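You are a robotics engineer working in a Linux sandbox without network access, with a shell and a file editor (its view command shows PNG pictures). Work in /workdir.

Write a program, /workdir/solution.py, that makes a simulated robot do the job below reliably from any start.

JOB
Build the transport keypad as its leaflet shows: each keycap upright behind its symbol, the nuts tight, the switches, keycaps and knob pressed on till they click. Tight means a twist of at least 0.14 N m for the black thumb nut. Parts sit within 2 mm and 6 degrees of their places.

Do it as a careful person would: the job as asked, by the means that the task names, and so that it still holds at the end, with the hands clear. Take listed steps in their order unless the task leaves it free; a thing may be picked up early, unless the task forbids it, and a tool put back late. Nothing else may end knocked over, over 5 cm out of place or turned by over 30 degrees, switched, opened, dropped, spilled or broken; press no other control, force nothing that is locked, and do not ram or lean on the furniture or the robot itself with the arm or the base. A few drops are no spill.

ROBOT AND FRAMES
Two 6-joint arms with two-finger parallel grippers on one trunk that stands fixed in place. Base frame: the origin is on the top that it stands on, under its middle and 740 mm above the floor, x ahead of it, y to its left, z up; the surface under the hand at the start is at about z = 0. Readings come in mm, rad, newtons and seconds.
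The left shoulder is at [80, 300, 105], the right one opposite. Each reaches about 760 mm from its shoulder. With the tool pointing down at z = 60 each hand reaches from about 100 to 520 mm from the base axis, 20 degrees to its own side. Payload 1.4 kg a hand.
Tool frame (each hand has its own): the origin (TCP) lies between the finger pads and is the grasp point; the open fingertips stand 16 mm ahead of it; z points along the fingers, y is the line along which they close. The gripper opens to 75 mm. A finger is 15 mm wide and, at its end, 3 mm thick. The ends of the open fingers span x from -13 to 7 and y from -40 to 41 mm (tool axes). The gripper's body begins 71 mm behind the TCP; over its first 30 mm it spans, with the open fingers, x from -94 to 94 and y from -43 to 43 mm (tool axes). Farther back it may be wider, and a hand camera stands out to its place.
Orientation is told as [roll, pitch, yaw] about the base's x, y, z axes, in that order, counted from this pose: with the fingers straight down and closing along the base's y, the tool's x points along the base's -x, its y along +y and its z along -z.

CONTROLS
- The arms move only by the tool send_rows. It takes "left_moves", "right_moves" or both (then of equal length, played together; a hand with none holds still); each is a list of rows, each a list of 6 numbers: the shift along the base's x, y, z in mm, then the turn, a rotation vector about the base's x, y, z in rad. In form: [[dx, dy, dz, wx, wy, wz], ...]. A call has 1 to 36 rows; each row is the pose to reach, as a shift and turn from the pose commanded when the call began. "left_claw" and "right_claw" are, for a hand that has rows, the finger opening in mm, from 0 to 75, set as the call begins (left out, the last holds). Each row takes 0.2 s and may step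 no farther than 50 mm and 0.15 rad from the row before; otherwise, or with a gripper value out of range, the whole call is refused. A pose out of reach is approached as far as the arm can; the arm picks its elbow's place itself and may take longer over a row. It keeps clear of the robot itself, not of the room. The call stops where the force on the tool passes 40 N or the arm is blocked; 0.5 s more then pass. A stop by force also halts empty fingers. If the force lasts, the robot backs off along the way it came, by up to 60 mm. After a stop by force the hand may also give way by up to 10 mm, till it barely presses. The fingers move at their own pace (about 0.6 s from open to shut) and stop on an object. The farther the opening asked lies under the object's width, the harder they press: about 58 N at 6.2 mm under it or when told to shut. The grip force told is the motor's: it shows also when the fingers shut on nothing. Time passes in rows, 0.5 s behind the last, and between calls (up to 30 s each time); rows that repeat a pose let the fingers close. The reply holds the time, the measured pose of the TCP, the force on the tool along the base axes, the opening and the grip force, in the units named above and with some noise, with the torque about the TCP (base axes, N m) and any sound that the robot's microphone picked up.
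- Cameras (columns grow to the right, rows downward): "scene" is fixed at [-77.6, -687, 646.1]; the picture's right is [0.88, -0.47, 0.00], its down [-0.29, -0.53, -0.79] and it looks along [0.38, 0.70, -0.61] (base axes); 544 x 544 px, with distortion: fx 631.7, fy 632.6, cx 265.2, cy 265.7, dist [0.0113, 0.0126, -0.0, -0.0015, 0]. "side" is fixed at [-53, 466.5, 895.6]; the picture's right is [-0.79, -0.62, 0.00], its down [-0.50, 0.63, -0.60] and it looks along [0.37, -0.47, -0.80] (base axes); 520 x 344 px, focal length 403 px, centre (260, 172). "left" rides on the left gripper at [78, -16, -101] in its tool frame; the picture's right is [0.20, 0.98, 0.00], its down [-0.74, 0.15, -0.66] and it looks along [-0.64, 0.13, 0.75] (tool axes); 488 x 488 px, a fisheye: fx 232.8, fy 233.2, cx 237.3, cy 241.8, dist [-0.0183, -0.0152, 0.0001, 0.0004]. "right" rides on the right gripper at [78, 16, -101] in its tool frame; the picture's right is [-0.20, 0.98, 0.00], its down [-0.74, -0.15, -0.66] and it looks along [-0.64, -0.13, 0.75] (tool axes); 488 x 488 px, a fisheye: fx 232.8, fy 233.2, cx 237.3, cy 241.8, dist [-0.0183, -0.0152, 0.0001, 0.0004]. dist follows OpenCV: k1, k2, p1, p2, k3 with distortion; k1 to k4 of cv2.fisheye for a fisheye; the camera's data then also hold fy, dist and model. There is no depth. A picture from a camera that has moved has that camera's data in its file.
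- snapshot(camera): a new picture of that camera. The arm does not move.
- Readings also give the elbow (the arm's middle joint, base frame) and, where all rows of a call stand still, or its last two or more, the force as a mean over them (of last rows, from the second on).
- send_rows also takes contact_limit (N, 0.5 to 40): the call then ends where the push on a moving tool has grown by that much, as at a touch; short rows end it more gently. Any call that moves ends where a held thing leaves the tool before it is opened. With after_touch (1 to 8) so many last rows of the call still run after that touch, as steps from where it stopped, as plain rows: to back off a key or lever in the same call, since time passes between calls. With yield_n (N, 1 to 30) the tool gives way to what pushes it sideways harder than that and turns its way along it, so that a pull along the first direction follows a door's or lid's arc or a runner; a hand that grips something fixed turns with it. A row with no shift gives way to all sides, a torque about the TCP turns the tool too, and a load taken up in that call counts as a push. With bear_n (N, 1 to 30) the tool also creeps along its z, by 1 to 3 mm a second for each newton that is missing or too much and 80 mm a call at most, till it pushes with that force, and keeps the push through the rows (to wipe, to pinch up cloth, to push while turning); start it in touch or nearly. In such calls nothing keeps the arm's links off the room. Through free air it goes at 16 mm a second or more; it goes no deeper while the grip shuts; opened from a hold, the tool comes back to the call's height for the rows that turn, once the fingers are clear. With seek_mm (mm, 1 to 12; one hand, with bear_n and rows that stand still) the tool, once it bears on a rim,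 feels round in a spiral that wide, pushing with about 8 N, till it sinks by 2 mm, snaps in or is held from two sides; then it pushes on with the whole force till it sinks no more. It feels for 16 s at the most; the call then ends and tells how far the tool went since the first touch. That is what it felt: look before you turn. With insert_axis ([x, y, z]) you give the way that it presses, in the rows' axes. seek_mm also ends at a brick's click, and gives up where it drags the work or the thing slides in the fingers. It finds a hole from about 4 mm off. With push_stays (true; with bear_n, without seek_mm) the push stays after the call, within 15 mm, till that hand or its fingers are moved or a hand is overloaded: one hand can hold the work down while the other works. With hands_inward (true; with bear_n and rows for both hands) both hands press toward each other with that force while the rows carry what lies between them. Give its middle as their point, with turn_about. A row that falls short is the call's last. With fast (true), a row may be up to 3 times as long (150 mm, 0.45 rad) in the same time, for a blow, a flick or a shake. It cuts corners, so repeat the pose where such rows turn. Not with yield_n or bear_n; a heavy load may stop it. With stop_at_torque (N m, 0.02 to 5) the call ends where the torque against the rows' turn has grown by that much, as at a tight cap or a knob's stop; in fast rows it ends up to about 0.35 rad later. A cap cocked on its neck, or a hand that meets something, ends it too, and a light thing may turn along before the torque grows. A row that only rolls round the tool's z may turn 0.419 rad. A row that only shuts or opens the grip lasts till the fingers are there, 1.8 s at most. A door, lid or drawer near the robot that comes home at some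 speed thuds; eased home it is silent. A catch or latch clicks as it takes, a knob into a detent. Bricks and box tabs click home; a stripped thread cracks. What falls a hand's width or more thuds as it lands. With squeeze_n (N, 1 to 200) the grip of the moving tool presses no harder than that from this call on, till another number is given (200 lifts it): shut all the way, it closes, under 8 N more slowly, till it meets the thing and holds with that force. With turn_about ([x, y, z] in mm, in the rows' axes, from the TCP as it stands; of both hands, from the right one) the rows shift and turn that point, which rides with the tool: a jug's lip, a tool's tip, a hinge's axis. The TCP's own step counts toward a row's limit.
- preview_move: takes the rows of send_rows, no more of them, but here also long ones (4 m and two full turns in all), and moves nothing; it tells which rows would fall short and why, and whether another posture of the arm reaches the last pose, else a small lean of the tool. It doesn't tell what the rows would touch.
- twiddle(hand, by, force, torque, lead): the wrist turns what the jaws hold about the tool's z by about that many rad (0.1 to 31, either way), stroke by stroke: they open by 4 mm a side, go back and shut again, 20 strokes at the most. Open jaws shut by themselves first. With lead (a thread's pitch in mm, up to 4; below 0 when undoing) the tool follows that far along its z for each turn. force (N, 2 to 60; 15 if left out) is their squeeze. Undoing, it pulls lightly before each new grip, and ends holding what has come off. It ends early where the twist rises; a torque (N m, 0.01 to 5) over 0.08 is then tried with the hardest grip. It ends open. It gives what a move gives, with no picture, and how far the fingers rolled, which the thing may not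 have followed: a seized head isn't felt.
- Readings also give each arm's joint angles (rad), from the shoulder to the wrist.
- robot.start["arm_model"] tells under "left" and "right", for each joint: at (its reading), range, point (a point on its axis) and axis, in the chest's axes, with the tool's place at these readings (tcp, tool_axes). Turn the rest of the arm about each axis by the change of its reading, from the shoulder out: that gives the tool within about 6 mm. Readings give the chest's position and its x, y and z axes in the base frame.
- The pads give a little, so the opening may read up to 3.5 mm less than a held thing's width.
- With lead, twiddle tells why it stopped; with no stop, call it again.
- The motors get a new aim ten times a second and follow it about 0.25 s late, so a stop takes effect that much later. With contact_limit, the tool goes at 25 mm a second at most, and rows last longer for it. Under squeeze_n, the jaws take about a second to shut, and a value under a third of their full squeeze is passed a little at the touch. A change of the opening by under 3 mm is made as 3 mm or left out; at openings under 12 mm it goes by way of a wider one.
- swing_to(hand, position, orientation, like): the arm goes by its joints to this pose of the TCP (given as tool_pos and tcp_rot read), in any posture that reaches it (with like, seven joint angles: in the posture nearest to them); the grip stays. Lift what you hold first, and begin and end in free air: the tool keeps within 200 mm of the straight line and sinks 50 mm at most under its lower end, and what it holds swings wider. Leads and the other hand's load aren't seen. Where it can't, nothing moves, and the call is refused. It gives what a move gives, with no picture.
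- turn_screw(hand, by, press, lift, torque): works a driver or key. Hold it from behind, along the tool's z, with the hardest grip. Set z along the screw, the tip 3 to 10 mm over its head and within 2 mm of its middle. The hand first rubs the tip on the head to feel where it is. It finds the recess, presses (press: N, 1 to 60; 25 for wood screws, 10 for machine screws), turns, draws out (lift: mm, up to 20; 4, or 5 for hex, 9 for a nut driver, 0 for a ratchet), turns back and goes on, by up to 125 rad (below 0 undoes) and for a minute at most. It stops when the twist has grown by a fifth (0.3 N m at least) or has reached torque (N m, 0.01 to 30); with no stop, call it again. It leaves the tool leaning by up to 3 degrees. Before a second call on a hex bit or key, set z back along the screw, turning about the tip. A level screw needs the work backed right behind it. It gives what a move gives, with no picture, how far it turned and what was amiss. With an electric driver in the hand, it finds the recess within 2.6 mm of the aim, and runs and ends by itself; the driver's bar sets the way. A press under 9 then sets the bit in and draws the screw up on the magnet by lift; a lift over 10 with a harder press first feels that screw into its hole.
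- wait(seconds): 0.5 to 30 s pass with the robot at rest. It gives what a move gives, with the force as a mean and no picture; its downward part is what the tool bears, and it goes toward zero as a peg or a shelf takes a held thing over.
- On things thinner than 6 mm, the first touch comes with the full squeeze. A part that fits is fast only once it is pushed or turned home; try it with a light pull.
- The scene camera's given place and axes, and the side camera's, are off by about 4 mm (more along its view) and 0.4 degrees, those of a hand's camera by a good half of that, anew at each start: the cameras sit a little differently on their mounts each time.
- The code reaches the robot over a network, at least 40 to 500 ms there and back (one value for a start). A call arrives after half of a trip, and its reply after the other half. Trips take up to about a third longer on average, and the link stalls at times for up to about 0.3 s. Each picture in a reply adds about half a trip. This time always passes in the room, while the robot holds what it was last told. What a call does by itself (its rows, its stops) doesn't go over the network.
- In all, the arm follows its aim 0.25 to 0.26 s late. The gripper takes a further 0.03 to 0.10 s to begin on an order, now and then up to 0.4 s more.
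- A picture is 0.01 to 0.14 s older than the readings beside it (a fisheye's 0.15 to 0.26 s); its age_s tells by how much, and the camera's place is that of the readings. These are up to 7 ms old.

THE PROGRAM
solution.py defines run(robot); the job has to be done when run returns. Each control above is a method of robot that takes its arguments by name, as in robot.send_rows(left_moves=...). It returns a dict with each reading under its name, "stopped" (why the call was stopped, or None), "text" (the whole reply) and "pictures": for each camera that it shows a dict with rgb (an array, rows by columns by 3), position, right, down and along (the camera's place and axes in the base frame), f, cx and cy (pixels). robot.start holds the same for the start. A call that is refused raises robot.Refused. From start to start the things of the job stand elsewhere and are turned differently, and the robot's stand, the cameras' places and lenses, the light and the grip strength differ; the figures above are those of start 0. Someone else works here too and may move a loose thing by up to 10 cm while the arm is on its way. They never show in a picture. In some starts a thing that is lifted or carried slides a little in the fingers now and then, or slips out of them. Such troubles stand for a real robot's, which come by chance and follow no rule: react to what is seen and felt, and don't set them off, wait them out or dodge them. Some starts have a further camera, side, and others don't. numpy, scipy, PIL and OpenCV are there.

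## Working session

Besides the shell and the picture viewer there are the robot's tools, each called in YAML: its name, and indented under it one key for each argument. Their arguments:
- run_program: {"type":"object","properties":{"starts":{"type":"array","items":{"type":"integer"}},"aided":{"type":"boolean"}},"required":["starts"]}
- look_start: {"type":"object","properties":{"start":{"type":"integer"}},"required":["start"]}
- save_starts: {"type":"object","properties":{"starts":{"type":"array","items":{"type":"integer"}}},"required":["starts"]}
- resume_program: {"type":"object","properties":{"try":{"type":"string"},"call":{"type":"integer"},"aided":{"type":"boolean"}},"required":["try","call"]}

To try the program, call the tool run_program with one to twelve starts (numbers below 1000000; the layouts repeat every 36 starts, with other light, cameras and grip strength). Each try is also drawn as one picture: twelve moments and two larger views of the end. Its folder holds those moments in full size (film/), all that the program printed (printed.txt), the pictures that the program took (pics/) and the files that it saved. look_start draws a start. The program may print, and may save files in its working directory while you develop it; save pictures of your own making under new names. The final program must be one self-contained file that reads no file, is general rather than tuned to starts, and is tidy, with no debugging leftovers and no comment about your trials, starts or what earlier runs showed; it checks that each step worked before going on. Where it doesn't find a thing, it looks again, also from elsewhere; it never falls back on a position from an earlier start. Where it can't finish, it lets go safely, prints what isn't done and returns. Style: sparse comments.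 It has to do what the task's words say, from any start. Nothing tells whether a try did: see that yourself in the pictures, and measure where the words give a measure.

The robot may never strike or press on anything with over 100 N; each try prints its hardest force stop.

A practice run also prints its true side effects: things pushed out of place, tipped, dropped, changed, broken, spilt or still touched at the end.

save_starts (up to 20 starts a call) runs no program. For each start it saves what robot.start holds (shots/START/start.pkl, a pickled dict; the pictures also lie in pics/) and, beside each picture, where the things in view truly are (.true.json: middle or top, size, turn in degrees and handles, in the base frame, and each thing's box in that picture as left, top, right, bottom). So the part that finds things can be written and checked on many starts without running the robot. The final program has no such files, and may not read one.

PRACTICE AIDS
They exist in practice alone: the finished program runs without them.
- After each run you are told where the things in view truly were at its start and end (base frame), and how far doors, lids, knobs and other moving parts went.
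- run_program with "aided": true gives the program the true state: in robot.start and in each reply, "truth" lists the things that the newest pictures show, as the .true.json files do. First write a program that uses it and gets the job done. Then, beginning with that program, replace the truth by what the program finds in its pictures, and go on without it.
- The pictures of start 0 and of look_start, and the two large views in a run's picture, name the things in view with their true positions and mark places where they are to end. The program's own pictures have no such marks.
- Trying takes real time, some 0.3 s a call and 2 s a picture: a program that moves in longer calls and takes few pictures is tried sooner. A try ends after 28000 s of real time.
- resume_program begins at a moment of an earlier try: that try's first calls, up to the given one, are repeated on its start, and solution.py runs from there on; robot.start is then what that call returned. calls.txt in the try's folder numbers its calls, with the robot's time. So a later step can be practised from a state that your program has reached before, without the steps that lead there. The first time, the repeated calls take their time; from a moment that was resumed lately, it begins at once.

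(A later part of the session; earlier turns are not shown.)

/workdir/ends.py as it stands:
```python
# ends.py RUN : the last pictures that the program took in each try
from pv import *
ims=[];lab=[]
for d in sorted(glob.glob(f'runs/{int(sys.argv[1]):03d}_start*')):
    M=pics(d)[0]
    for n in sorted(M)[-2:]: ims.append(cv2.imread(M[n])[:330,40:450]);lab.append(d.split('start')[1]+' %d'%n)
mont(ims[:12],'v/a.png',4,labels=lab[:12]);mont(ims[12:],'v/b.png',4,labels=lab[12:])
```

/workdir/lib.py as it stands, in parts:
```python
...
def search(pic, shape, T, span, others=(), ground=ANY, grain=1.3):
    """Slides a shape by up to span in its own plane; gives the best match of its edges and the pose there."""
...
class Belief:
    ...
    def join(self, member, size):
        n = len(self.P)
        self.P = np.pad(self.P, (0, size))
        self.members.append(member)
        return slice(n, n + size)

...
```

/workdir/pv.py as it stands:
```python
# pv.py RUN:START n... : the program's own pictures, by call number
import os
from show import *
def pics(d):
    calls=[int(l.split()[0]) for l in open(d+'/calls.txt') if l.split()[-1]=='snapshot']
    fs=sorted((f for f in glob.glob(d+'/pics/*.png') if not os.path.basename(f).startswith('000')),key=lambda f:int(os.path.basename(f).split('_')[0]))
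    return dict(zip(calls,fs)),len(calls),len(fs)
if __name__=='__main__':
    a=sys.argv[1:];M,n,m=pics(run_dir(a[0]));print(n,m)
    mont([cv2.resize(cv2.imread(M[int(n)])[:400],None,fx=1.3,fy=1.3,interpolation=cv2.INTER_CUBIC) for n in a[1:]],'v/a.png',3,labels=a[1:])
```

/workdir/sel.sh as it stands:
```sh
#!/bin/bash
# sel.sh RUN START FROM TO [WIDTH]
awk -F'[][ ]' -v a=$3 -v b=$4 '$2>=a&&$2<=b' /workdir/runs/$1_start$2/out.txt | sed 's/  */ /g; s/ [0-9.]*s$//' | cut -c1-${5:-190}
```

```bash
cd /workdir && cat > t76.py <<'E'
import re,sys,glob
for run in sys.argv[1:]:
  for f in sorted(glob.glob(f'runs/{run}_*/out.txt')):
    tot=0;H=[];out=[];last=None
    for l in open(f):
        m=re.search(r'# stroke (\w+) (\d+) (\d+) h (\S+) (\S+) T (\S+)',l)
        if m: tot+=int(m[2])*0.135;H.append(float(m[4]));last=m
        m=re.search(r'# tight (\S+)',l)
        if m: out.append('turns %.2f n%2d/%s h0 %.1f hl %.1f end %5s dz %5s'%(tot/6.283,len(H),last[3],H[0],H[-1],m[1],last[5]));tot=0;H=[]
    print(f[5:17],' | '.join(out))
E
python3 t76.py 031 034 036; ./sel.sh 036 549 600 650 | grep -v "fit " | cut -c1-130
```

```text
031_start468 turns 6.08 n10/32 h0 5.0 hl 0.8 end  0.58 dz  0.72 | turns 6.15 n10/31 h0 5.4 hl 1.2 end  0.56 dz -0.82
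031_start469 turns 6.23 n10/31 h0 5.5 hl 1.4 end  0.67 dz  0.36 | turns 6.15 n10/31 h0 5.4 hl 1.1 end  0.77 dz  0.00
031_start470 turns 6.19 n11/28 h0 5.0 hl 0.9 end  0.48 dz -0.34 | turns 6.19 n10/31 h0 5.4 hl 1.2 end  0.66 dz  0.24
031_start472 turns 6.23 n10/31 h0 5.1 hl 1.2 end  0.65 dz  1.15 | turns 6.17 n10/32 h0 5.3 hl 0.8 end  0.70 dz -0.23
031_start473 turns 6.27 n10/31 h0 4.8 hl 1.2 end  0.48 dz  0.41 | turns 6.12 n10/32 h0 4.9 hl 0.6 end  0.36 dz  0.96
031_start476 turns 6.17 n10/32 h0 5.0 hl 0.7 end  0.45 dz  0.82 | turns 6.12 n10/30 h0 5.0 hl 1.2 end  0.59 dz  0.06
031_start477 turns 6.12 n10/30 h0 5.0 hl 1.2 end  0.63 dz -0.13 | turns 6.19 n17/18 h0 5.1 hl 0.9 end  0.48 dz  0.20
031_start478 turns 6.19 n10/31 h0 5.5 hl 1.4 end  0.63 dz  0.75 | turns 6.17 n10/32 h0 5.2 hl 0.8 end  0.21 dz -0.16
031_start479 turns 6.19 n10/31 h0 5.1 hl 1.0 end  0.55 dz  0.68 | turns 6.27 n10/31 h0 5.4 hl 0.8 end  0.54 dz  0.12
031_start481 turns 6.23 n10/31 h0 5.3 hl 0.8 end  0.41 dz -0.26 | turns 6.17 n12/26 h0 4.9 hl 0.5 end  0.29 dz  0.11
031_start482 turns 6.19 n10/31 h0 5.5 hl 1.6 end  0.72 dz  0.46 | turns 6.15 n10/31 h0 4.9 hl 0.6 end  0.22 dz -0.79
031_start487 turns 6.19 n10/31 h0 5.5 hl 1.4 end  0.77 dz  0.23 | turns 6.12 n10/32 h0 5.1 hl 0.6 end  0.18 dz -0.84
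034_start500 turns 6.15 n10/31 h0 5.4 hl 1.2 end  0.55 dz -0.17 | turns 6.19 n10/31 h0 5.0 hl 0.9 end  0.65 dz -0.63
034_start501 turns 6.17 n10/32 h0 4.8 hl 0.7 end  0.39 dz  0.02 | turns 6.23 n10/31 h0 5.1 hl 1.1 end  0.49 dz  0.36
034_start502 
034_start503 turns 6.15 n10/31 h0 5.1 hl 1.1 end  0.74 dz  0.54 | turns 6.15 n10/31 h0 4.9 hl 0.8 end  0.31 dz -0.72
034_start507 turns 6.19 n10/31 h0 5.5 hl 1.3 end  0.73 dz  0.79 | turns 6.21 n10/32 h0 5.2 hl 0.9 end  0.71 dz -0.52
034_start510 turns 6.19 n10/31 h0 5.1 hl 1.2 end  0.45 dz  0.68 | turns 6.19 n11/28 h0 4.8 hl 0.8 end  0.50 dz  0.08
034_start511 turns 6.12 n10/32 h0 5.1 hl 0.5 end  0.51 dz -0.36 | turns 6.21 n10/30 h0 5.2 hl 0.9 end  0.32 dz  0.02
034_start516 turns 6.23 n27/12 h0 5.3 hl 0.9 end  0.91 dz  1.35 | turns 6.19 n10/31 h0 5.0 hl 1.0 end  0.47 dz -0.06
034_start519 turns 6.23 n10/31 h0 4.9 hl 1.0 end  0.33 dz -0.85 | turns 6.23 n27/12 h0 5.1 hl 0.9 end  0.62 dz -0.02
034_start520 turns 6.12 n10/32 h0 5.0 hl 0.6 end  0.44 dz -0.42 | turns 6.19 n10/31 h0 5.0 hl 0.7 end  0.31 dz  0.78
034_start521 turns 6.19 n10/31 h0 5.3 hl 1.4 end  1.02 dz -0.38 | turns 6.12 n10/32 h0 5.4 hl 1.0 end  0.60 dz -0.56
034_start522 turns 6.21 n10/30 h0 5.1 hl 1.5 end  1.25 dz -0.19 | turns 6.17 n10/32 h0 5.0 hl 0.7 end  0.69 dz -0.24
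036_start540 turns 6.08 n10/32 h0 5.0 hl 0.9 end  0.70 dz -0.62 | turns 6.10 n10/31 h0 5.5 hl 1.2 end  0.54 dz  0.75
036_start541 turns 6.15 n10/31 h0 5.4 hl 1.4 end  0.67 dz  0.21 | turns 6.23 n10/31 h0 5.4 hl 1.2 end  0.74 dz -0.77
036_start542 turns 6.17 n10/32 h0 5.2 hl 0.6 end  0.53 dz -0.75 | turns 6.19 n10/31 h0 5.6 hl 1.2 end  0.78 dz  0.74
036_start544 turns 6.19 n10/31 h0 5.0 hl 1.1 end  0.59 dz -0.57 | turns 6.17 n10/32 h0 5.2 hl 0.3 end  0.28 dz -0.13
036_start545 turns 6.27 n10/31 h0 5.2 hl 1.3 end  0.88 dz  0.36 | turns 6.19 n10/31 h0 5.3 hl 1.1 end  0.53 dz  0.87
036_start548 turns 6.21 n10/32 h0 4.9 hl 0.8 end  0.56 dz  0.43 | turns 6.15 n10/31 h0 5.8 hl 1.1 end  0.35 dz -0.67
036_start549 turns 6.19 n10/31 h0 5.4 hl 1.0 end  0.24 dz -0.18 | turns 6.19 n27/12 h0 5.4 hl 1.0 end  0.92 dz  2.84
036_start550 turns 6.23 n10/31 h0 5.3 hl 1.2 end  0.78 dz  0.36 | turns 6.17 n10/32 h0 5.0 hl 0.8 end  0.31 dz -1.24
036_start551 turns 6.10 n10/31 h0 5.2 hl 1.1 end  0.94 dz  1.02 | turns 6.23 n10/31 h0 5.3 hl 0.9 end  0.38 dz  0.19
036_start553 turns 6.15 n10/31 h0 5.1 hl 0.4 end  0.19 dz  0.92 | turns 6.17 n10/32 h0 4.8 hl 0.4 end  0.14 dz  0.20
036_start554 turns 6.19 n10/31 h0 5.6 hl 1.4 end  0.94 dz  1.02 | turns 6.17 n10/32 h0 4.8 hl 0.5 end  0.46 dz  0.64
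036_start570 turns 6.19 n10/31 h0 5.0 hl 1.4 end  1.00 dz  1.01 | turns 6.15 n10/31 h0 4.8 hl 0.9 end  0.52 dz  0.47
[600 t959] l 1 [358.6 -7.5 49.2] y-160.9 t0.6 F [-3.7 4.9 -3.4] Tz -0.02 w 20.50 60.70
[601 t961] l 3 {'claw': 34.7} [360.2 -9.7 51.9] y-161.0 t0.2 F [-1.2 1.6 -1. ] Tz -0.01 w 34.30 0.00
[602 t963] l 8 {'fast': 1} [358.3 -10.6 55.2] y-77.2 t0.3 F [ 1.7 -2.6 1.5] Tz -0.04 w 34.30 0.10
[604 t965] l 1 [357.8 -7.2 49.4] y-77.0 t0.4 F [-4.5 4.8 -1.5] Tz 0.01 w 34.30 0.00
[605 t966] l 1 [362.6 -10.2 52. ] y-76.8 t0.5 F [ 1.5 -1.2 0.5] Tz 0.02 w 34.30 0.00
[606 t967] l 1 [359.2 -6.7 47.1] y-76.7 t0.7 F [-1.7 0.7 -1.1] Tz 0.00 w 34.30 0.10
[607 t968] l 1 [361.3 -9.3 52.4] y-76.8 t0.4 F [ 1.6 -2.5 0.4] Tz 0.00 w 34.30 0.00
[608 t969] l 1 [360.7 -8.7 52.6] y-76.8 t0.1 F [ 4.1 -4.4 1.3] Tz -0.02 w 34.30 0.00
[609 t970] l 1 [358.7 -8.3 49.8] y-77.1 t0.4 F [-0.1 -0.8 0.2] Tz -0.04 w 34.30 0.00
[610 t971] l 3 {'n': 200, 'claw': 0.0} [358.7 -8.3 49.9] y-77.1 t0.3 F [0.3 0.5 0.1] Tz 0.01 w 20.80 60.10
[611 t972] l 1 [358.9 -8.3 49.7] y-77.1 t0.3 F [ 1.9 -1. 1.1] Tz 0.01 w 20.80 60.20
[612 t974] l 2 [359.3 -8.5 50. ] y-92.1 t0.2 F [ 2.6 -2.5 2.6] Tz 0.05 w 20.80 60.10
[613 t975] l 2 [359.2 -8.6 49.8] y-107.6 t0.2 F [ 1.5 -0.7 1.8] Tz 0.07 w 20.80 59.70
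[614 t976] l 2 [359.2 -8.4 49.9] y-123.3 t0.5 F [ 4.4 -6.1 2.1] Tz 0.03 w 20.80 60.30
[615 t977] l 2 [359.7 -8. 49.4] y-138.0 t0.0 F [ 1. -1.7 2.3] Tz 0.09 w 20.80 59.80
[616 t978] l 2 [359.5 -8.4 49.4] y-153.7 t0.3 F [ 2.2 -2.2 2. ] Tz 0.07 w 20.80 59.40
[617 t979] l 1 [358.9 -8.9 49.3] y-161.6 t0.3 F [ 3.3 -2.2 2.5] Tz 0.04 w 20.80 59.60
[617 t979] # stroke False 11 12 h 1.31 -1.08 T 0.04 [251.16 28.76 0. 0.01 -0. -19.35]
[618 t980] l 1 [358.6 -7.9 49.1] y-161.6 t0.6 F [-0.3 1.5 -3. ] Tz 0.04 w 20.80 60.10
[619 t982] l 3 {'claw': 34.7} [358.9 -8.1 48.9] y-161.5 t0.5 F [-0. -0. 0.4] Tz 0.00 w 34.60 0.10
[620 t984] l 8 {'fast': 1} [359.1 -11.3 56.4] y-77.7 t0.5 F [-3. 2.6 -0.7] Tz -0.01 w 34.60 0.00
[622 t986] l 1 [358.7 -8.6 50.8] y-77.0 t0.3 F [ 3.2 -4.6 0.5] Tz -0.02 w 34.60 0.10
[623 t988] l 3 {'n': 200, 'claw': 0.0} [358.6 -7.8 49.5] y-77.1 t0.5 F [ 0.6 -1. 0.5] Tz -0.03 w 20.80 59.80
[624 t989] l 1 [358.8 -7.8 49.3] y-76.8 t0.4 F [ 0.1 -1.1 0.6] Tz -0.04 w 20.80 59.90
[625 t990] l 2 [359.9 -7.1 49.7] y-91.3 t0.2 F [ 1. -1. 1.2] Tz 0.04 w 20.80 59.60
[626 t991] l 2 [360. -7.4 49.9] y-106.6 t0.2 F [ 2.3 -3.2 3.5] Tz 0.09 w 20.80 59.90
[627 t992] l 2 [360.6 -7.1 49.4] y-121.9 t0.2 F [ 1.2 -3.8 3. ] Tz 0.08 w 20.80 59.90
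[628 t993] l 2 [360.6 -7.1 49.1] y-137.1 t0.2 F [ 3. -3.9 0.7] Tz 0.17 w 20.80 60.30
[629 t994] l 2 [360.3 -7.3 49.1] y-152.1 t0.3 F [-0.3 -0.8 1.5] Tz 0.22 w 20.80 60.00
[630 t995] l 1 [359.3 -8.3 49. ] y-160.1 t0.1 F [ 0. -1.3 0.6] Tz 0.15 w 20.50 60.30
[630 t995] # stroke False 11 12 h 1.15 -1.23 T 0.15 [250.56 29.29 0. 0.01 -0. -19.38]
[631 t996] l 1 [358.8 -7.3 49. ] y-160.1 t0.2 F [-3.3 3.7 -5.2] Tz -0.06 w 20.50 60.60
[632 t999] l 3 {'claw': 34.7} [358.9 -8.2 49. ] y-159.9 t0.1 F [-0. -0.4 -0.2] Tz -0.01 w 34.30 0.10
[633 t1001] l 8 {'fast': 1} [359.9 -10. 55.2] y-77.1 t0.3 F [-1.1 0.3 0.4] Tz -0.03 w 34.30 0.00
[635 t1003] l 1 [358.4 -7. 49.2] y-77.0 t0.5 F [ 1.3 -1.2 0.8] Tz 0.01 w 34.30 0.00
[636 t1004] l 1 [359.1 -7.4 49.7] y-77.1 t0.3 F [-4.1 3.6 -0.9] Tz 0.01 w 34.30 0.00
[637 t1005] l 1 [362.1 -9.4 52.1] y-76.7 t0.5 F [ 4.5 -5.5 0.3] Tz -0.05 w 34.30 0.10
[638 t1006] l 1 [359.8 -7.2 48.2] y-76.8 t0.1 F [ 4.5 -5.4 0.2] Tz 0.00 w 34.30 0.10
[639 t1007] l 1 [358.4 -7.6 48. ] y-76.9 t0.3 F [-1.5 -0.3 -1. ] Tz 0.01 w 34.30 0.00
[640 t1008] l 1 [360.9 -10.3 52.9] y-76.9 t0.6 F [-1.5 1.4 -1.2] Tz 0.02 w 34.30 0.10
[641 t1009] l 3 {'n': 200, 'claw': 0.0} [359.9 -10.3 53.5] y-76.9 t0.6 F [-1.7 1.9 -0.2] Tz 0.01 w 20.50 60.60
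[642 t1010] l 1 [359.7 -10.6 53.4] y-77.0 t0.7 F [ 1.8 -3.1 3.3] Tz 0.13 w 20.50 60.10
[643 t1011] l 2 [359.2 -10.2 53.3] y-89.7 t1.1 F [ 1.1 -1.7 3.4] Tz 0.29 w 20.50 60.20
[644 t1012] l 2 [359.2 -10.2 52.9] y-90.0 t0.9 F [ 0.4 -2. 3.1] Tz 0.24 w 20.50 60.00
[644 t1012] # stroke True 2 12 h 1.00 2.84 T 0.24 [250.82 29.1 0. 0.01 -0. -19.39]
[645 t1013] l 1 [359.3 -10.6 53.6] y-89.8 t0.9 F [ 1.4 -1.7 -2.1] Tz 0.00 w 20.50 59.60
[646 t1015] l 3 {'claw': 34.7} [359.5 -10.6 55.6] y-89.9 t0.8 F [-1.4 1.5 -1. ] Tz 0.00 w 34.30 0.10
[647 t1017] l 5 [360.4 -11.7 82.7] y-90.1 t1.3 F [-2.5 2.8 -1.4] Tz 0.01 w 34.30 0.00
[648 t1017] # tight 0.92
[648 t1017] == fit_on switch cpu100
[648 t1017] == pick left switch ((1), (0)) cpu100
[648 t1017] # route 4.79 4.79 30 (0, 500)
[649 t1024] l 27 {'claw': 27.1} [284.2 350.4 53.6] y87.4 t0.3 F [1.8 0.6 0.4] Tz -0.01 w 27.40 0.20
[650 t1024] # unlike switch [0.15]
```

```bash
cd /workdir && cmp solution.py keypad.py && python3 -c "import ast;ast.parse(open('solution.py').read())" && grep -n "#" solution.py | cut -c1-150; grep -n -i "truth\|open(\|pickle\|sleep\|start [0-9]\|trial\|debug" solution.py; grep -n "print(" solution.py
```

```text
14:# ---------------------------------------------------------------- geometry
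107:# ---------------------------------------------------------------- arm kinematics
149:# ---------------------------------------------------------------- cameras and shapes
390:# ---------------------------------------------------------------- the parts
492:# ---------------------------------------------------------------- what is known
669:# ---------------------------------------------------------------- moving an arm
843:# ---------------------------------------------------------------- measuring
1191:# ---------------------------------------------------------------- planning
1196:TO_HEELS, TO_CAMERA = 32 * DEG, 42 * DEG  # how far a hand can lean over the table
1563:# ---------------------------------------------------------------- the job
1565:TWIST = 0.14 + 0.05 + 0.06  # tight, the wrist's own friction and a margin, in N m
998:    def trial(self, thing, T, spread):
1026:            merits = np.array([self.trial(part, T, np.array(spread) / 3).count for T in poses])
1029:            fitted = self.camera @ self.trial(part, part.T, (2, 2, .5, .01, .01, .1)).T
1079:            thing.put(max(poses, key=lambda T: self.trial(thing, T, spread).count), spread)
1210:def footprint(thing, margin, step=12):
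1461:        points = footprint(self.base, 12, 16)
1478:        places = places[self.gap(apply(up(places, 1), footprint(part, 24)), part) > 0.5]
1543:            points = np.vstack([points, apply(arm.held.T, footprint(arm.held, 2))])
1949:                print(f'{trouble}; trying again')
2009:        print(f'Stopped: {trouble}. Not done:', ', '.join(part.kind for part in job.parts if not part.done))
2011:        print('The keypad is built.')
```

run_program:
  starts: [601,602,607,608,609,611,615,618,619,624,627,629]

```text
start 601: the program ran to its end; ended at 1450 s after 998 calls; force stops 0; side effects: none; picture: runs/037_start601/film.png
truly, at the start (base frame, mm): keypad base middle [395.0, 69.0, 20.0], turned -60.0 degrees; circuit board middle [433.0, 389.0, 29.0], turned 66.0 degrees; switch plate middle [378.0, 356.0, 19.0], turned -91.0 degrees; black thumb nut middle [396.0, -132.0, 15.0], turned -176.0 degrees; black thumb nut middle [401.0, -192.0, 15.0], turned -176.0 degrees; key switch middle [293.0, 441.0, 16.0], turned -91.0 degrees; key switch middle [291.0, 385.0, 16.0], turned -91.0 degrees; key switch middle [300.0, 321.0, 16.0], turned -31.0 degrees; key switch middle [289.0, 273.0, 16.0], turned -91.0 degrees; key switch middle [232.0, 415.0, 16.0], turned -91.0 degrees; key switch middle [231.0, 359.0, 16.0], turned -91.0 degrees; key switch middle [249.0, 313.0, 16.0], turned 121.0 degrees; grey keycap middle [234.0, -178.0, 13.0], turned -86.0 degrees; blue keycap middle [301.0, -214.0, 13.0], turned -97.0 degrees; green keycap middle [225.0, -294.0, 13.0], turned 67.0 degrees; white keycap middle [314.0, -297.0, 13.0], turned 115.0 degrees
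truly, at the end (base frame, mm): keypad base middle [234.0, 37.0, 20.0], turned -29.0 degrees; circuit board middle [234.0, 38.0, 30.0], turned -29.0 degrees; switch plate middle [234.0, 37.0, 27.0], turned -29.0 degrees; black thumb nut middle [334.0, -19.0, 35.0], turned 148.0 degrees; black thumb nut middle [133.0, 93.0, 35.0], turned 56.0 degrees; key switch middle [158.0, 80.0, 31.0], turned -119.0 degrees; key switch middle [178.0, 69.0, 31.0], turned 151.0 degrees; key switch middle [219.0, 46.0, 31.0], turned -119.0 degrees; key switch middle [198.0, 57.0, 31.0], turned -30.0 degrees; key switch middle [239.0, 35.0, 31.0], turned 151.0 degrees; key switch middle [259.0, 24.0, 31.0], turned 151.0 degrees; key switch middle [279.0, 13.0, 31.0], turned 150.0 degrees; grey keycap middle [158.0, 80.0, 41.0], turned -29.0 degrees; blue keycap middle [178.0, 69.0, 41.0], turned -30.0 degrees; green keycap middle [198.0, 57.0, 41.0], turned -29.0 degrees; white keycap middle [219.0, 46.0, 41.0], turned 150.0 degrees
the red slipped out; trying again
the grey slipped out; trying again
the grey lies otherwise than thought; trying again
the grey does not go on; trying again
the grey did not stay; trying again
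The keypad is built.

start 602: the program ran to its end; ended at 1642 s after 997 calls; force stops 0; side effects: none; picture: runs/037_start602/film.png
truly, at the start (base frame, mm): keypad base middle [364.0, 35.0, 20.0], turned -176.0 degrees; circuit board middle [504.0, 418.0, 25.0], turned 8.0 degrees; switch plate middle [379.0, 338.0, 19.0], turned -94.0 degrees; black thumb nut middle [399.0, -120.0, 15.0], turned 178.0 degrees; black thumb nut middle [397.0, -180.0, 15.0], turned 178.0 degrees; key switch middle [310.0, 442.0, 16.0], turned 29.0 degrees; key switch middle [292.0, 371.0, 16.0], turned -93.0 degrees; key switch middle [289.0, 315.0, 16.0], turned -93.0 degrees; key switch middle [282.0, 274.0, 16.0], turned 0.0 degrees; key switch middle [234.0, 402.0, 16.0], turned -93.0 degrees; key switch middle [231.0, 346.0, 16.0], turned -93.0 degrees; key switch middle [228.0, 290.0, 16.0], turned -93.0 degrees; grey keycap middle [233.0, -148.0, 13.0], turned -92.0 degrees; blue keycap middle [302.0, -178.0, 13.0], turned -92.0 degrees; green keycap middle [240.0, -245.0, 13.0], turned -104.0 degrees; white keycap middle [294.0, -270.0, 13.0], turned -92.0 degrees
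truly, at the end (base frame, mm): keypad base middle [237.0, 46.0, 20.0], turned -30.0 degrees; circuit board middle [238.0, 47.0, 30.0], turned -30.0 degrees; switch plate middle [238.0, 47.0, 27.0], turned -30.0 degrees; black thumb nut middle [138.0, 104.0, 35.0], turned -16.0 degrees; black thumb nut middle [337.0, -11.0, 35.0], turned 12.0 degrees; key switch middle [163.0, 90.0, 31.0], turned -30.0 degrees; key switch middle [183.0, 79.0, 31.0], turned 150.0 degrees; key switch middle [223.0, 56.0, 31.0], turned 150.0 degrees; key switch middle [203.0, 67.0, 31.0], turned 60.0 degrees; key switch middle [242.0, 44.0, 31.0], turned 150.0 degrees; key switch middle [262.0, 33.0, 31.0], turned 150.0 degrees; key switch middle [282.0, 21.0, 31.0], turned -30.0 degrees; grey keycap middle [163.0, 90.0, 40.0], turned -30.0 degrees; blue keycap middle [183.0, 79.0, 40.0], turned -30.0 degrees; green keycap middle [203.0, 67.0, 40.0], turned -30.0 degrees; white keycap middle [223.0, 56.0, 40.0], turned 150.0 degrees
the white slipped out; trying again
the white slipped out; trying again
no way to move the white; trying again
the white did not stay; trying again
The keypad is built.

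start 607: the program ran to its end; ended at 1552 s after 894 calls; force stops 0; side effects: none; picture: runs/037_start607/film.png
truly, at the start (base frame, mm): keypad base middle [239.0, 92.0, 20.0], turned 140.0 degrees; circuit board middle [416.0, 475.0, 23.0], turned 178.0 degrees; switch plate middle [323.0, 366.0, 19.0], turned -91.0 degrees; black thumb nut middle [354.0, -118.0, 15.0], turned -175.0 degrees; black thumb nut middle [377.0, -175.0, 15.0], turned -75.0 degrees; key switch middle [237.0, 452.0, 16.0], turned -91.0 degrees; key switch middle [236.0, 396.0, 16.0], turned -91.0 degrees; key switch middle [235.0, 340.0, 16.0], turned -91.0 degrees; key switch middle [233.0, 284.0, 16.0], turned -91.0 degrees; key switch middle [176.0, 425.0, 16.0], turned -91.0 degrees; key switch middle [175.0, 369.0, 16.0], turned -91.0 degrees; key switch middle [174.0, 314.0, 16.0], turned -91.0 degrees; grey keycap middle [193.0, -166.0, 13.0], turned -85.0 degrees; blue keycap middle [265.0, -188.0, 13.0], turned -85.0 degrees; green keycap middle [193.0, -266.0, 13.0], turned -71.0 degrees; white keycap middle [275.0, -299.0, 13.0], turned -85.0 degrees
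truly, at the end (base frame, mm): keypad base middle [205.0, 62.0, 20.0], turned 149.0 degrees; circuit board middle [205.0, 62.0, 30.0], turned 149.0 degrees; switch plate middle [206.0, 62.0, 27.0], turned 149.0 degrees; black thumb nut middle [106.0, 121.0, 35.0], turned -112.0 degrees; black thumb nut middle [304.0, 3.0, 35.0], turned 108.0 degrees; key switch middle [281.0, 18.0, 31.0], turned -120.0 degrees; key switch middle [261.0, 30.0, 31.0], turned 149.0 degrees; key switch middle [221.0, 53.0, 31.0], turned 149.0 degrees; key switch middle [241.0, 41.0, 31.0], turned -31.0 degrees; key switch middle [162.0, 88.0, 31.0], turned -121.0 degrees; key switch middle [201.0, 65.0, 31.0], turned 149.0 degrees; key switch middle [182.0, 76.0, 31.0], turned 149.0 degrees; grey keycap middle [281.0, 18.0, 41.0], turned 149.0 degrees; blue keycap middle [261.0, 30.0, 41.0], turned 149.0 degrees; green keycap middle [241.0, 41.0, 41.0], turned 150.0 degrees; white keycap middle [221.0, 53.0, 41.0], turned -31.0 degrees
the plate lies otherwise than thought; trying again
The keypad is built.

start 608: the program ran to its end; ended at 1200 s after 853 calls; force stops 0; side effects: none; picture: runs/037_start608/film.png
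truly, at the start (base frame, mm): keypad base middle [298.0, 81.0, 20.0], turned 13.0 degrees; circuit board middle [446.0, 415.0, 28.0], turned 173.0 degrees; switch plate middle [380.0, 336.0, 19.0], turned -89.0 degrees; black thumb nut middle [396.0, -142.0, 15.0], turned 180.0 degrees; black thumb nut middle [396.0, -202.0, 15.0], turned 180.0 degrees; key switch middle [280.0, 413.0, 16.0], turned -17.0 degrees; key switch middle [291.0, 362.0, 16.0], turned -88.0 degrees; key switch middle [293.0, 306.0, 16.0], turned -88.0 degrees; key switch middle [294.0, 250.0, 16.0], turned -88.0 degrees; key switch middle [211.0, 400.0, 16.0], turned 23.0 degrees; key switch middle [227.0, 318.0, 16.0], turned -40.0 degrees; key switch middle [233.0, 276.0, 16.0], turned -88.0 degrees; grey keycap middle [231.0, -175.0, 13.0], turned -90.0 degrees; blue keycap middle [301.0, -203.0, 13.0], turned -90.0 degrees; green keycap middle [225.0, -274.0, 13.0], turned 67.0 degrees; white keycap middle [301.0, -315.0, 13.0], turned -90.0 degrees
truly, at the end (base frame, mm): keypad base middle [263.0, -30.0, 20.0], turned -171.0 degrees; circuit board middle [264.0, -30.0, 30.0], turned -171.0 degrees; switch plate middle [263.0, -30.0, 27.0], turned -171.0 degrees; black thumb nut middle [149.0, -48.0, 35.0], turned 107.0 degrees; black thumb nut middle [377.0, -13.0, 35.0], turned 120.0 degrees; key switch middle [349.0, -16.0, 31.0], turned 9.0 degrees; key switch middle [304.0, -24.0, 31.0], turned -171.0 degrees; key switch middle [213.0, -38.0, 31.0], turned -171.0 degrees; key switch middle [326.0, -20.0, 31.0], turned 9.0 degrees; key switch middle [258.0, -31.0, 31.0], turned -81.0 degrees; key switch middle [281.0, -27.0, 31.0], turned 9.0 degrees; key switch middle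 [236.0, -34.0, 31.0], turned 9.0 degrees; grey keycap middle [349.0, -16.0, 40.0], turned -172.0 degrees; blue keycap middle [326.0, -20.0, 40.0], turned -171.0 degrees; green keycap middle [304.0, -24.0, 40.0], turned -171.0 degrees; white keycap middle [281.0, -27.0, 41.0], turned 9.0 degrees
The keypad is built.

start 609: the program ran to its end; ended at 1336 s after 866 calls; force stops 0; side effects: none; picture: runs/037_start609/film.png
truly, at the start (base frame, mm): keypad base middle [258.0, -149.0, 20.0], turned 174.0 degrees; circuit board middle [503.0, 213.0, 25.0], turned -48.0 degrees; switch plate middle [379.0, 167.0, 19.0], turned -90.0 degrees; black thumb nut middle [402.0, -302.0, 15.0], turned 7.0 degrees; black thumb nut middle [415.0, -365.0, 15.0], turned 178.0 degrees; key switch middle [304.0, 241.0, 16.0], turned -136.0 degrees; key switch middle [291.0, 195.0, 16.0], turned -90.0 degrees; key switch middle [291.0, 139.0, 16.0], turned -90.0 degrees; key switch middle [291.0, 83.0, 16.0], turned -90.0 degrees; key switch middle [230.0, 203.0, 16.0], turned 56.0 degrees; key switch middle [245.0, 163.0, 16.0], turned 73.0 degrees; key switch middle [231.0, 111.0, 16.0], turned -90.0 degrees; grey keycap middle [232.0, -315.0, 13.0], turned -60.0 degrees; blue keycap middle [323.0, -354.0, 13.0], turned -6.0 degrees; green keycap middle [247.0, -445.0, 13.0], turned -92.0 degrees; white keycap middle [316.0, -476.0, 13.0], turned -92.0 degrees
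truly, at the end (base frame, mm): keypad base middle [262.0, -37.0, 20.0], turned -11.0 degrees; circuit board middle [262.0, -37.0, 30.0], turned -11.0 degrees; switch plate middle [262.0, -37.0, 27.0], turned -11.0 degrees; black thumb nut middle [375.0, -59.0, 35.0], turned 154.0 degrees; black thumb nut middle [149.0, -15.0, 35.0], turned -61.0 degrees; key switch middle [177.0, -20.0, 31.0], turned 169.0 degrees; key switch middle [199.0, -24.0, 31.0], turned -11.0 degrees; key switch middle [222.0, -29.0, 31.0], turned -11.0 degrees; key switch middle [244.0, -33.0, 31.0], turned -11.0 degrees; key switch middle [267.0, -38.0, 31.0], turned -12.0 degrees; key switch middle [290.0, -42.0, 31.0], turned 169.0 degrees; key switch middle [312.0, -47.0, 31.0], turned -101.0 degrees; grey keycap middle [177.0, -20.0, 40.0], turned -11.0 degrees; blue keycap middle [199.0, -24.0, 40.0], turned -11.0 degrees; green keycap middle [222.0, -29.0, 40.0], turned -12.0 degrees; white keycap middle [244.0, -33.0, 40.0], turned -11.0 degrees
The keypad is built.

start 611: the program ran to its end; ended at 1436 s after 855 calls; force stops 0; side effects: none; picture: runs/037_start611/film.png
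truly, at the start (base frame, mm): keypad base middle [338.0, 67.0, 20.0], turned -175.0 degrees; circuit board middle [500.0, 355.0, 21.0], turned 164.0 degrees; switch plate middle [379.0, 367.0, 19.0], turned -90.0 degrees; black thumb nut middle [398.0, -115.0, 15.0], turned -176.0 degrees; black thumb nut middle [402.0, -175.0, 15.0], turned -176.0 degrees; key switch middle [291.0, 451.0, 16.0], turned -90.0 degrees; key switch middle [309.0, 382.0, 16.0], turned 177.0 degrees; key switch middle [291.0, 339.0, 16.0], turned -90.0 degrees; key switch middle [291.0, 283.0, 16.0], turned -90.0 degrees; key switch middle [231.0, 423.0, 16.0], turned -90.0 degrees; key switch middle [231.0, 367.0, 16.0], turned -90.0 degrees; key switch middle [231.0, 311.0, 16.0], turned -90.0 degrees; grey keycap middle [235.0, -159.0, 13.0], turned -86.0 degrees; blue keycap middle [303.0, -169.0, 13.0], turned -73.0 degrees; green keycap middle [242.0, -271.0, 13.0], turned -86.0 degrees; white keycap middle [314.0, -294.0, 13.0], turned -86.0 degrees
truly, at the end (base frame, mm): keypad base middle [258.0, 31.0, 20.0], turned 159.0 degrees; circuit board middle [258.0, 32.0, 30.0], turned 159.0 degrees; switch plate middle [258.0, 32.0, 27.0], turned 159.0 degrees; black thumb nut middle [151.0, 73.0, 35.0], turned 138.0 degrees; black thumb nut middle [365.0, -10.0, 35.0], turned 12.0 degrees; key switch middle [339.0, 0.0, 31.0], turned -111.0 degrees; key switch middle [318.0, 9.0, 31.0], turned 69.0 degrees; key switch middle [275.0, 25.0, 31.0], turned 159.0 degrees; key switch middle [296.0, 17.0, 31.0], turned -22.0 degrees; key switch middle [253.0, 33.0, 31.0], turned 159.0 degrees; key switch middle [232.0, 42.0, 31.0], turned 159.0 degrees; key switch middle [211.0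, 50.0, 31.0], turned 159.0 degrees; grey keycap middle [339.0, 0.0, 41.0], turned 159.0 degrees; blue keycap middle [318.0, 9.0, 41.0], turned 159.0 degrees; green keycap middle [296.0, 17.0, 41.0], turned 159.0 degrees; white keycap middle [275.0, 25.0, 41.0], turned 159.0 degrees
The keypad is built.

start 615: the program ran to its end; ended at 1465 s after 996 calls; force stops 0; side effects: none; picture: runs/037_start615/film.png
truly, at the start (base frame, mm): keypad base middle [318.0, 105.0, 20.0], turned -170.0 degrees; circuit board middle [450.0, 441.0, 26.0], turned -133.0 degrees; switch plate middle [385.0, 346.0, 19.0], turned -90.0 degrees; black thumb nut middle [407.0, -132.0, 15.0], turned -178.0 degrees; black thumb nut middle [421.0, -192.0, 15.0], turned 178.0 degrees; key switch middle [316.0, 411.0, 16.0], turned -28.0 degrees; key switch middle [296.0, 358.0, 16.0], turned -60.0 degrees; key switch middle [297.0, 318.0, 16.0], turned -91.0 degrees; key switch middle [296.0, 262.0, 16.0], turned -91.0 degrees; key switch middle [238.0, 403.0, 16.0], turned -91.0 degrees; key switch middle [250.0, 365.0, 16.0], turned 34.0 degrees; key switch middle [245.0, 311.0, 16.0], turned 145.0 degrees; grey keycap middle [257.0, -160.0, 13.0], turned -92.0 degrees; blue keycap middle [315.0, -202.0, 13.0], turned -140.0 degrees; green keycap middle [244.0, -286.0, 13.0], turned 142.0 degrees; white keycap middle [322.0, -303.0, 13.0], turned -92.0 degrees
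truly, at the end (base frame, mm): keypad base middle [237.0, 29.0, 20.0], turned 149.0 degrees; circuit board middle [236.0, 29.0, 30.0], turned 150.0 degrees; switch plate middle [236.0, 30.0, 27.0], turned 149.0 degrees; black thumb nut middle [138.0, 87.0, 35.0], turned -154.0 degrees; black thumb nut middle [336.0, -30.0, 35.0], turned 131.0 degrees; key switch middle [311.0, -15.0, 31.0], turned -31.0 degrees; key switch middle [252.0, 21.0, 31.0], turned -31.0 degrees; key switch middle [232.0, 32.0, 31.0], turned 149.0 degrees; key switch middle [292.0, -3.0, 31.0], turned -31.0 degrees; key switch middle [272.0, 9.0, 31.0], turned 149.0 degrees; key switch middle [212.0, 44.0, 31.0], turned 59.0 degrees; key switch middle [193.0, 56.0, 31.0], turned 59.0 degrees; grey keycap middle [311.0, -15.0, 40.0], turned 149.0 degrees; blue keycap middle [292.0, -3.0, 40.0], turned 149.0 degrees; green keycap middle [272.0, 9.0, 40.0], turned 149.0 degrees; white keycap middle [252.0, 21.0, 40.0], turned 60.0 degrees
the base slipped out; trying again
the plate slipped out; trying again
the white slipped out; trying again
The keypad is built.

start 618: the program ran to its end; ended at 1401 s after 1001 calls; force stops 0; side effects: none; picture: runs/037_start618/film.png
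truly, at the start (base frame, mm): keypad base middle [241.0, -171.0, 20.0], turned -46.0 degrees; circuit board middle [451.0, 203.0, 25.0], turned 179.0 degrees; switch plate middle [328.0, 117.0, 19.0], turned -90.0 degrees; black thumb nut middle [365.0, -377.0, 15.0], turned -117.0 degrees; black thumb nut middle [367.0, -429.0, 15.0], turned 176.0 degrees; key switch middle [241.0, 201.0, 16.0], turned -90.0 degrees; key switch middle [241.0, 89.0, 16.0], turned -90.0 degrees; key switch middle [241.0, 33.0, 16.0], turned -90.0 degrees; grey keycap middle [192.0, -409.0, 13.0], turned 101.0 degrees; blue keycap middle [272.0, -425.0, 13.0], turned -94.0 degrees; green keycap middle [197.0, -504.0, 13.0], turned -94.0 degrees; white keycap middle [265.0, -536.0, 13.0], turned -94.0 degrees; red keycap middle [276.0, -369.0, 13.0], turned -94.0 degrees; yellow keycap middle [201.0, -448.0, 13.0], turned -94.0 degrees; purple keycap middle [269.0, -481.0, 13.0], turned -94.0 degrees; jog knob middle [361.0, -519.0, 17.0], turned 176.0 degrees
truly, at the end (base frame, mm): keypad base middle [247.0, -73.0, 20.0], turned 0.0 degrees; circuit board middle [247.0, -74.0, 30.0], turned 0.0 degrees; switch plate middle [246.0, -74.0, 27.0], turned 0.0 degrees; black thumb nut middle [362.0, -73.0, 35.0], turned 13.0 degrees; black thumb nut middle [132.0, -74.0, 35.0], turned -69.0 degrees; key switch middle [159.0, -74.0, 31.0], turned 180.0 degrees; key switch middle [297.0, -74.0, 31.0], turned 0.0 degrees; key switch middle [205.0, -74.0, 31.0], turned 0.0 degrees; key switch middle [182.0, -74.0, 31.0], turned 90.0 degrees; key switch middle [251.0, -74.0, 31.0], turned -90.0 degrees; key switch middle [274.0, -74.0, 31.0], turned 0.0 degrees; key switch middle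 [228.0, -74.0, 31.0], turned 0.0 degrees; grey keycap middle [159.0, -74.0, 41.0], turned 0.0 degrees; blue keycap middle [182.0, -74.0, 41.0], turned 0.0 degrees; green keycap middle [205.0, -74.0, 41.0], turned 0.0 degrees; white keycap middle [228.0, -74.0, 41.0], turned -90.0 degrees
the green slipped out; trying again
The keypad is built.

start 619: the program ran to its end; ended at 1233 s after 893 calls; force stops 0; side effects: none; picture: runs/037_start619/film.png
truly, at the start (base frame, mm): keypad base middle [359.0, 35.0, 20.0], turned -8.0 degrees; circuit board middle [338.0, 379.0, 26.0], turned -88.0 degrees; switch plate middle [377.0, 372.0, 19.0], turned -87.0 degrees; black thumb nut middle [404.0, -161.0, 15.0], turned 146.0 degrees; black thumb nut middle [410.0, -207.0, 15.0], turned 176.0 degrees; key switch middle [284.0, 451.0, 16.0], turned -87.0 degrees; key switch middle [288.0, 395.0, 16.0], turned -87.0 degrees; key switch middle [291.0, 339.0, 16.0], turned -87.0 degrees; key switch middle [294.0, 284.0, 16.0], turned -87.0 degrees; key switch middle [226.0, 420.0, 16.0], turned -87.0 degrees; key switch middle [229.0, 364.0, 16.0], turned -87.0 degrees; key switch middle [250.0, 324.0, 16.0], turned 62.0 degrees; grey keycap middle [247.0, -170.0, 13.0], turned -94.0 degrees; blue keycap middle [315.0, -203.0, 13.0], turned -94.0 degrees; green keycap middle [240.0, -282.0, 13.0], turned -94.0 degrees; white keycap middle [308.0, -314.0, 13.0], turned -94.0 degrees
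truly, at the end (base frame, mm): keypad base middle [191.0, -16.0, 20.0], turned -130.0 degrees; circuit board middle [191.0, -16.0, 30.0], turned -129.0 degrees; switch plate middle [191.0, -16.0, 27.0], turned -129.0 degrees; black thumb nut middle [118.0, -105.0, 35.0], turned 65.0 degrees; black thumb nut middle [264.0, 73.0, 35.0], turned 37.0 degrees; key switch middle [246.0, 52.0, 31.0], turned 140.0 degrees; key switch middle [217.0, 16.0, 31.0], turned 50.0 degrees; key switch middle [202.0, -2.0, 31.0], turned 51.0 degrees; key switch middle [232.0, 34.0, 31.0], turned -130.0 degrees; key switch middle [159.0, -55.0, 31.0], turned 50.0 degrees; key switch middle [188.0, -19.0, 31.0], turned 50.0 degrees; key switch middle [173.0, -37.0, 31.0], turned -129.0 degrees; grey keycap middle [246.0, 52.0, 41.0], turned -130.0 degrees; blue keycap middle [232.0, 34.0, 41.0], turned -130.0 degrees; green keycap middle [217.0, 16.0, 41.0], turned -130.0 degrees; white keycap middle [202.0, -2.0, 41.0], turned 50.0 degrees
The keypad is built.

start 624: the program ran to its end; ended at 1512 s after 1014 calls; force stops 0; side effects: none; picture: runs/037_start624/film.png
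truly, at the start (base frame, mm): keypad base middle [290.0, 132.0, 20.0], turned -154.0 degrees; circuit board middle [466.0, 629.0, 23.0], turned 50.0 degrees; switch plate middle [378.0, 516.0, 19.0], turned -94.0 degrees; black thumb nut middle [421.0, -33.0, 15.0], turned -180.0 degrees; black thumb nut middle [421.0, -93.0, 15.0], turned 180.0 degrees; key switch middle [296.0, 606.0, 16.0], turned -94.0 degrees; key switch middle [305.0, 531.0, 16.0], turned -51.0 degrees; key switch middle [289.0, 494.0, 16.0], turned -94.0 degrees; key switch middle [285.0, 438.0, 16.0], turned -94.0 degrees; key switch middle [234.0, 582.0, 16.0], turned -94.0 degrees; key switch middle [246.0, 540.0, 16.0], turned 63.0 degrees; key switch middle [227.0, 470.0, 16.0], turned -94.0 degrees; grey keycap middle [256.0, -67.0, 13.0], turned -90.0 degrees; blue keycap middle [326.0, -95.0, 13.0], turned -90.0 degrees; green keycap middle [256.0, -179.0, 13.0], turned -90.0 degrees; white keycap middle [326.0, -207.0, 13.0], turned -90.0 degrees
truly, at the end (base frame, mm): keypad base middle [245.0, 62.0, 20.0], turned 8.0 degrees; circuit board middle [245.0, 62.0, 30.0], turned 8.0 degrees; switch plate middle [245.0, 62.0, 27.0], turned 7.0 degrees; black thumb nut middle [131.0, 47.0, 35.0], turned -75.0 degrees; black thumb nut middle [359.0, 77.0, 35.0], turned 4.0 degrees; key switch middle [159.0, 51.0, 31.0], turned 97.0 degrees; key switch middle [182.0, 54.0, 31.0], turned 7.0 degrees; key switch middle [205.0, 57.0, 31.0], turned -173.0 degrees; key switch middle [273.0, 66.0, 31.0], turned -173.0 degrees; key switch middle [227.0, 60.0, 31.0], turned -83.0 degrees; key switch middle [250.0, 63.0, 31.0], turned 97.0 degrees; key switch middle [296.0, 69.0, 31.0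], turned -83.0 degrees; grey keycap middle [159.0, 51.0, 41.0], turned 7.0 degrees; blue keycap middle [182.0, 54.0, 41.0], turned 7.0 degrees; green keycap middle [205.0, 57.0, 41.0], turned 7.0 degrees; white keycap middle [227.0, 60.0, 41.0], turned -173.0 degrees
The keypad is built.

start 627: the program ran to its end; ended at 1445 s after 1113 calls; force stops 0; side effects: none; picture: runs/037_start627/film.png
truly, at the start (base frame, mm): keypad base middle [304.0, 130.0, 20.0], turned -157.0 degrees; circuit board middle [401.0, 593.0, 29.0], turned 86.0 degrees; switch plate middle [371.0, 501.0, 19.0], turned -94.0 degrees; black thumb nut middle [421.0, -33.0, 15.0], turned 180.0 degrees; black thumb nut middle [421.0, -93.0, 15.0], turned 180.0 degrees; key switch middle [297.0, 551.0, 16.0], turned -133.0 degrees; key switch middle [299.0, 468.0, 16.0], turned -59.0 degrees; key switch middle [285.0, 434.0, 16.0], turned 65.0 degrees; key switch middle [227.0, 566.0, 16.0], turned -94.0 degrees; key switch middle [223.0, 511.0, 16.0], turned -94.0 degrees; key switch middle [218.0, 436.0, 16.0], turned 125.0 degrees; grey keycap middle [256.0, -67.0, 13.0], turned -90.0 degrees; blue keycap middle [326.0, -95.0, 13.0], turned -90.0 degrees; green keycap middle [256.0, -179.0, 13.0], turned -90.0 degrees; white keycap middle [326.0, -207.0, 13.0], turned -90.0 degrees; red keycap middle [326.0, -39.0, 13.0], turned -90.0 degrees
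truly, at the end (base frame, mm): keypad base middle [230.0, 74.0, 20.0], turned -173.0 degrees; circuit board middle [230.0, 73.0, 30.0], turned -173.0 degrees; switch plate middle [230.0, 74.0, 27.0], turned -173.0 degrees; black thumb nut middle [344.0, 88.0, 35.0], turned -35.0 degrees; black thumb nut middle [116.0, 59.0, 35.0], turned 119.0 degrees; key switch middle [316.0, 85.0, 31.0], turned -83.0 degrees; key switch middle [293.0, 82.0, 31.0], turned -82.0 degrees; key switch middle [271.0, 79.0, 31.0], turned 7.0 degrees; key switch middle [225.0, 73.0, 31.0], turned 7.0 degrees; key switch middle [248.0, 76.0, 31.0], turned -83.0 degrees; key switch middle [202.0, 70.0, 31.0], turned -82.0 degrees; key switch middle [179.0, 67.0, 31.0], turned 7.0 degrees; grey keycap middle [316.0, 85.0, 40.0], turned -173.0 degrees; blue keycap middle [293.0, 82.0, 40.0], turned -173.0 degrees; green keycap middle [271.0, 79.0, 40.0], turned -173.0 degrees; white keycap middle [248.0, 76.0, 40.0], turned -173.0 degrees
The keypad is built.

start 629: the program ran to its end; ended at 1516 s after 920 calls; force stops 0; side effects: none; picture: runs/037_start629/film.png
truly, at the start (base frame, mm): keypad base middle [330.0, 35.0, 20.0], turned -15.0 degrees; circuit board middle [455.0, 389.0, 28.0], turned 8.0 degrees; switch plate middle [377.0, 313.0, 19.0], turned -87.0 degrees; black thumb nut middle [397.0, -128.0, 15.0], turned -175.0 degrees; black thumb nut middle [402.0, -187.0, 15.0], turned -175.0 degrees; key switch middle [291.0, 384.0, 16.0], turned 150.0 degrees; key switch middle [288.0, 337.0, 16.0], turned -87.0 degrees; key switch middle [290.0, 281.0, 16.0], turned -87.0 degrees; key switch middle [293.0, 225.0, 16.0], turned -87.0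 degrees; key switch middle [219.0, 378.0, 16.0], turned 153.0 degrees; key switch middle [229.0, 306.0, 16.0], turned -87.0 degrees; key switch middle [232.0, 250.0, 16.0], turned -87.0 degrees; grey keycap middle [235.0, -175.0, 13.0], turned -85.0 degrees; blue keycap middle [299.0, -201.0, 13.0], turned -88.0 degrees; green keycap middle [244.0, -287.0, 13.0], turned -85.0 degrees; white keycap middle [307.0, -292.0, 13.0], turned -53.0 degrees
truly, at the end (base frame, mm): keypad base middle [250.0, 30.0, 20.0], turned -31.0 degrees; circuit board middle [249.0, 30.0, 30.0], turned -31.0 degrees; switch plate middle [249.0, 30.0, 27.0], turned -31.0 degrees; black thumb nut middle [348.0, -29.0, 35.0], turned 175.0 degrees; black thumb nut middle [151.0, 89.0, 35.0], turned 37.0 degrees; key switch middle [175.0, 75.0, 31.0], turned 149.0 degrees; key switch middle [194.0, 63.0, 31.0], turned 149.0 degrees; key switch middle [214.0, 51.0, 31.0], turned -31.0 degrees; key switch middle [234.0, 39.0, 31.0], turned -31.0 degrees; key switch middle [293.0, 4.0, 31.0], turned 149.0 degrees; key switch middle [254.0, 28.0, 31.0], turned -31.0 degrees; key switch middle [273.0, 16.0, 31.0], turned -31.0 degrees; grey keycap middle [175.0, 75.0, 40.0], turned -31.0 degrees; blue keycap middle [194.0, 63.0, 40.0], turned -31.0 degrees; green keycap middle [214.0, 51.0, 40.0], turned -32.0 degrees; white keycap middle [234.0, 39.0, 40.0], turned -31.0 degrees
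the switch is not where it was; trying again
The keypad is built.
```

```bash
cd /workdir && python3 ends.py 37; ls -la v/a.png v/b.png; cmp solution.py runs/037_start601/solution.py && cmp solution.py runs/035_start523/solution.py && echo same
```

```text
-rw-r--r-- 1 agent agent 2353581 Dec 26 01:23 v/a.png
-rw-r--r-- 1 agent agent 2402170 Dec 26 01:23 v/b.png
same
```

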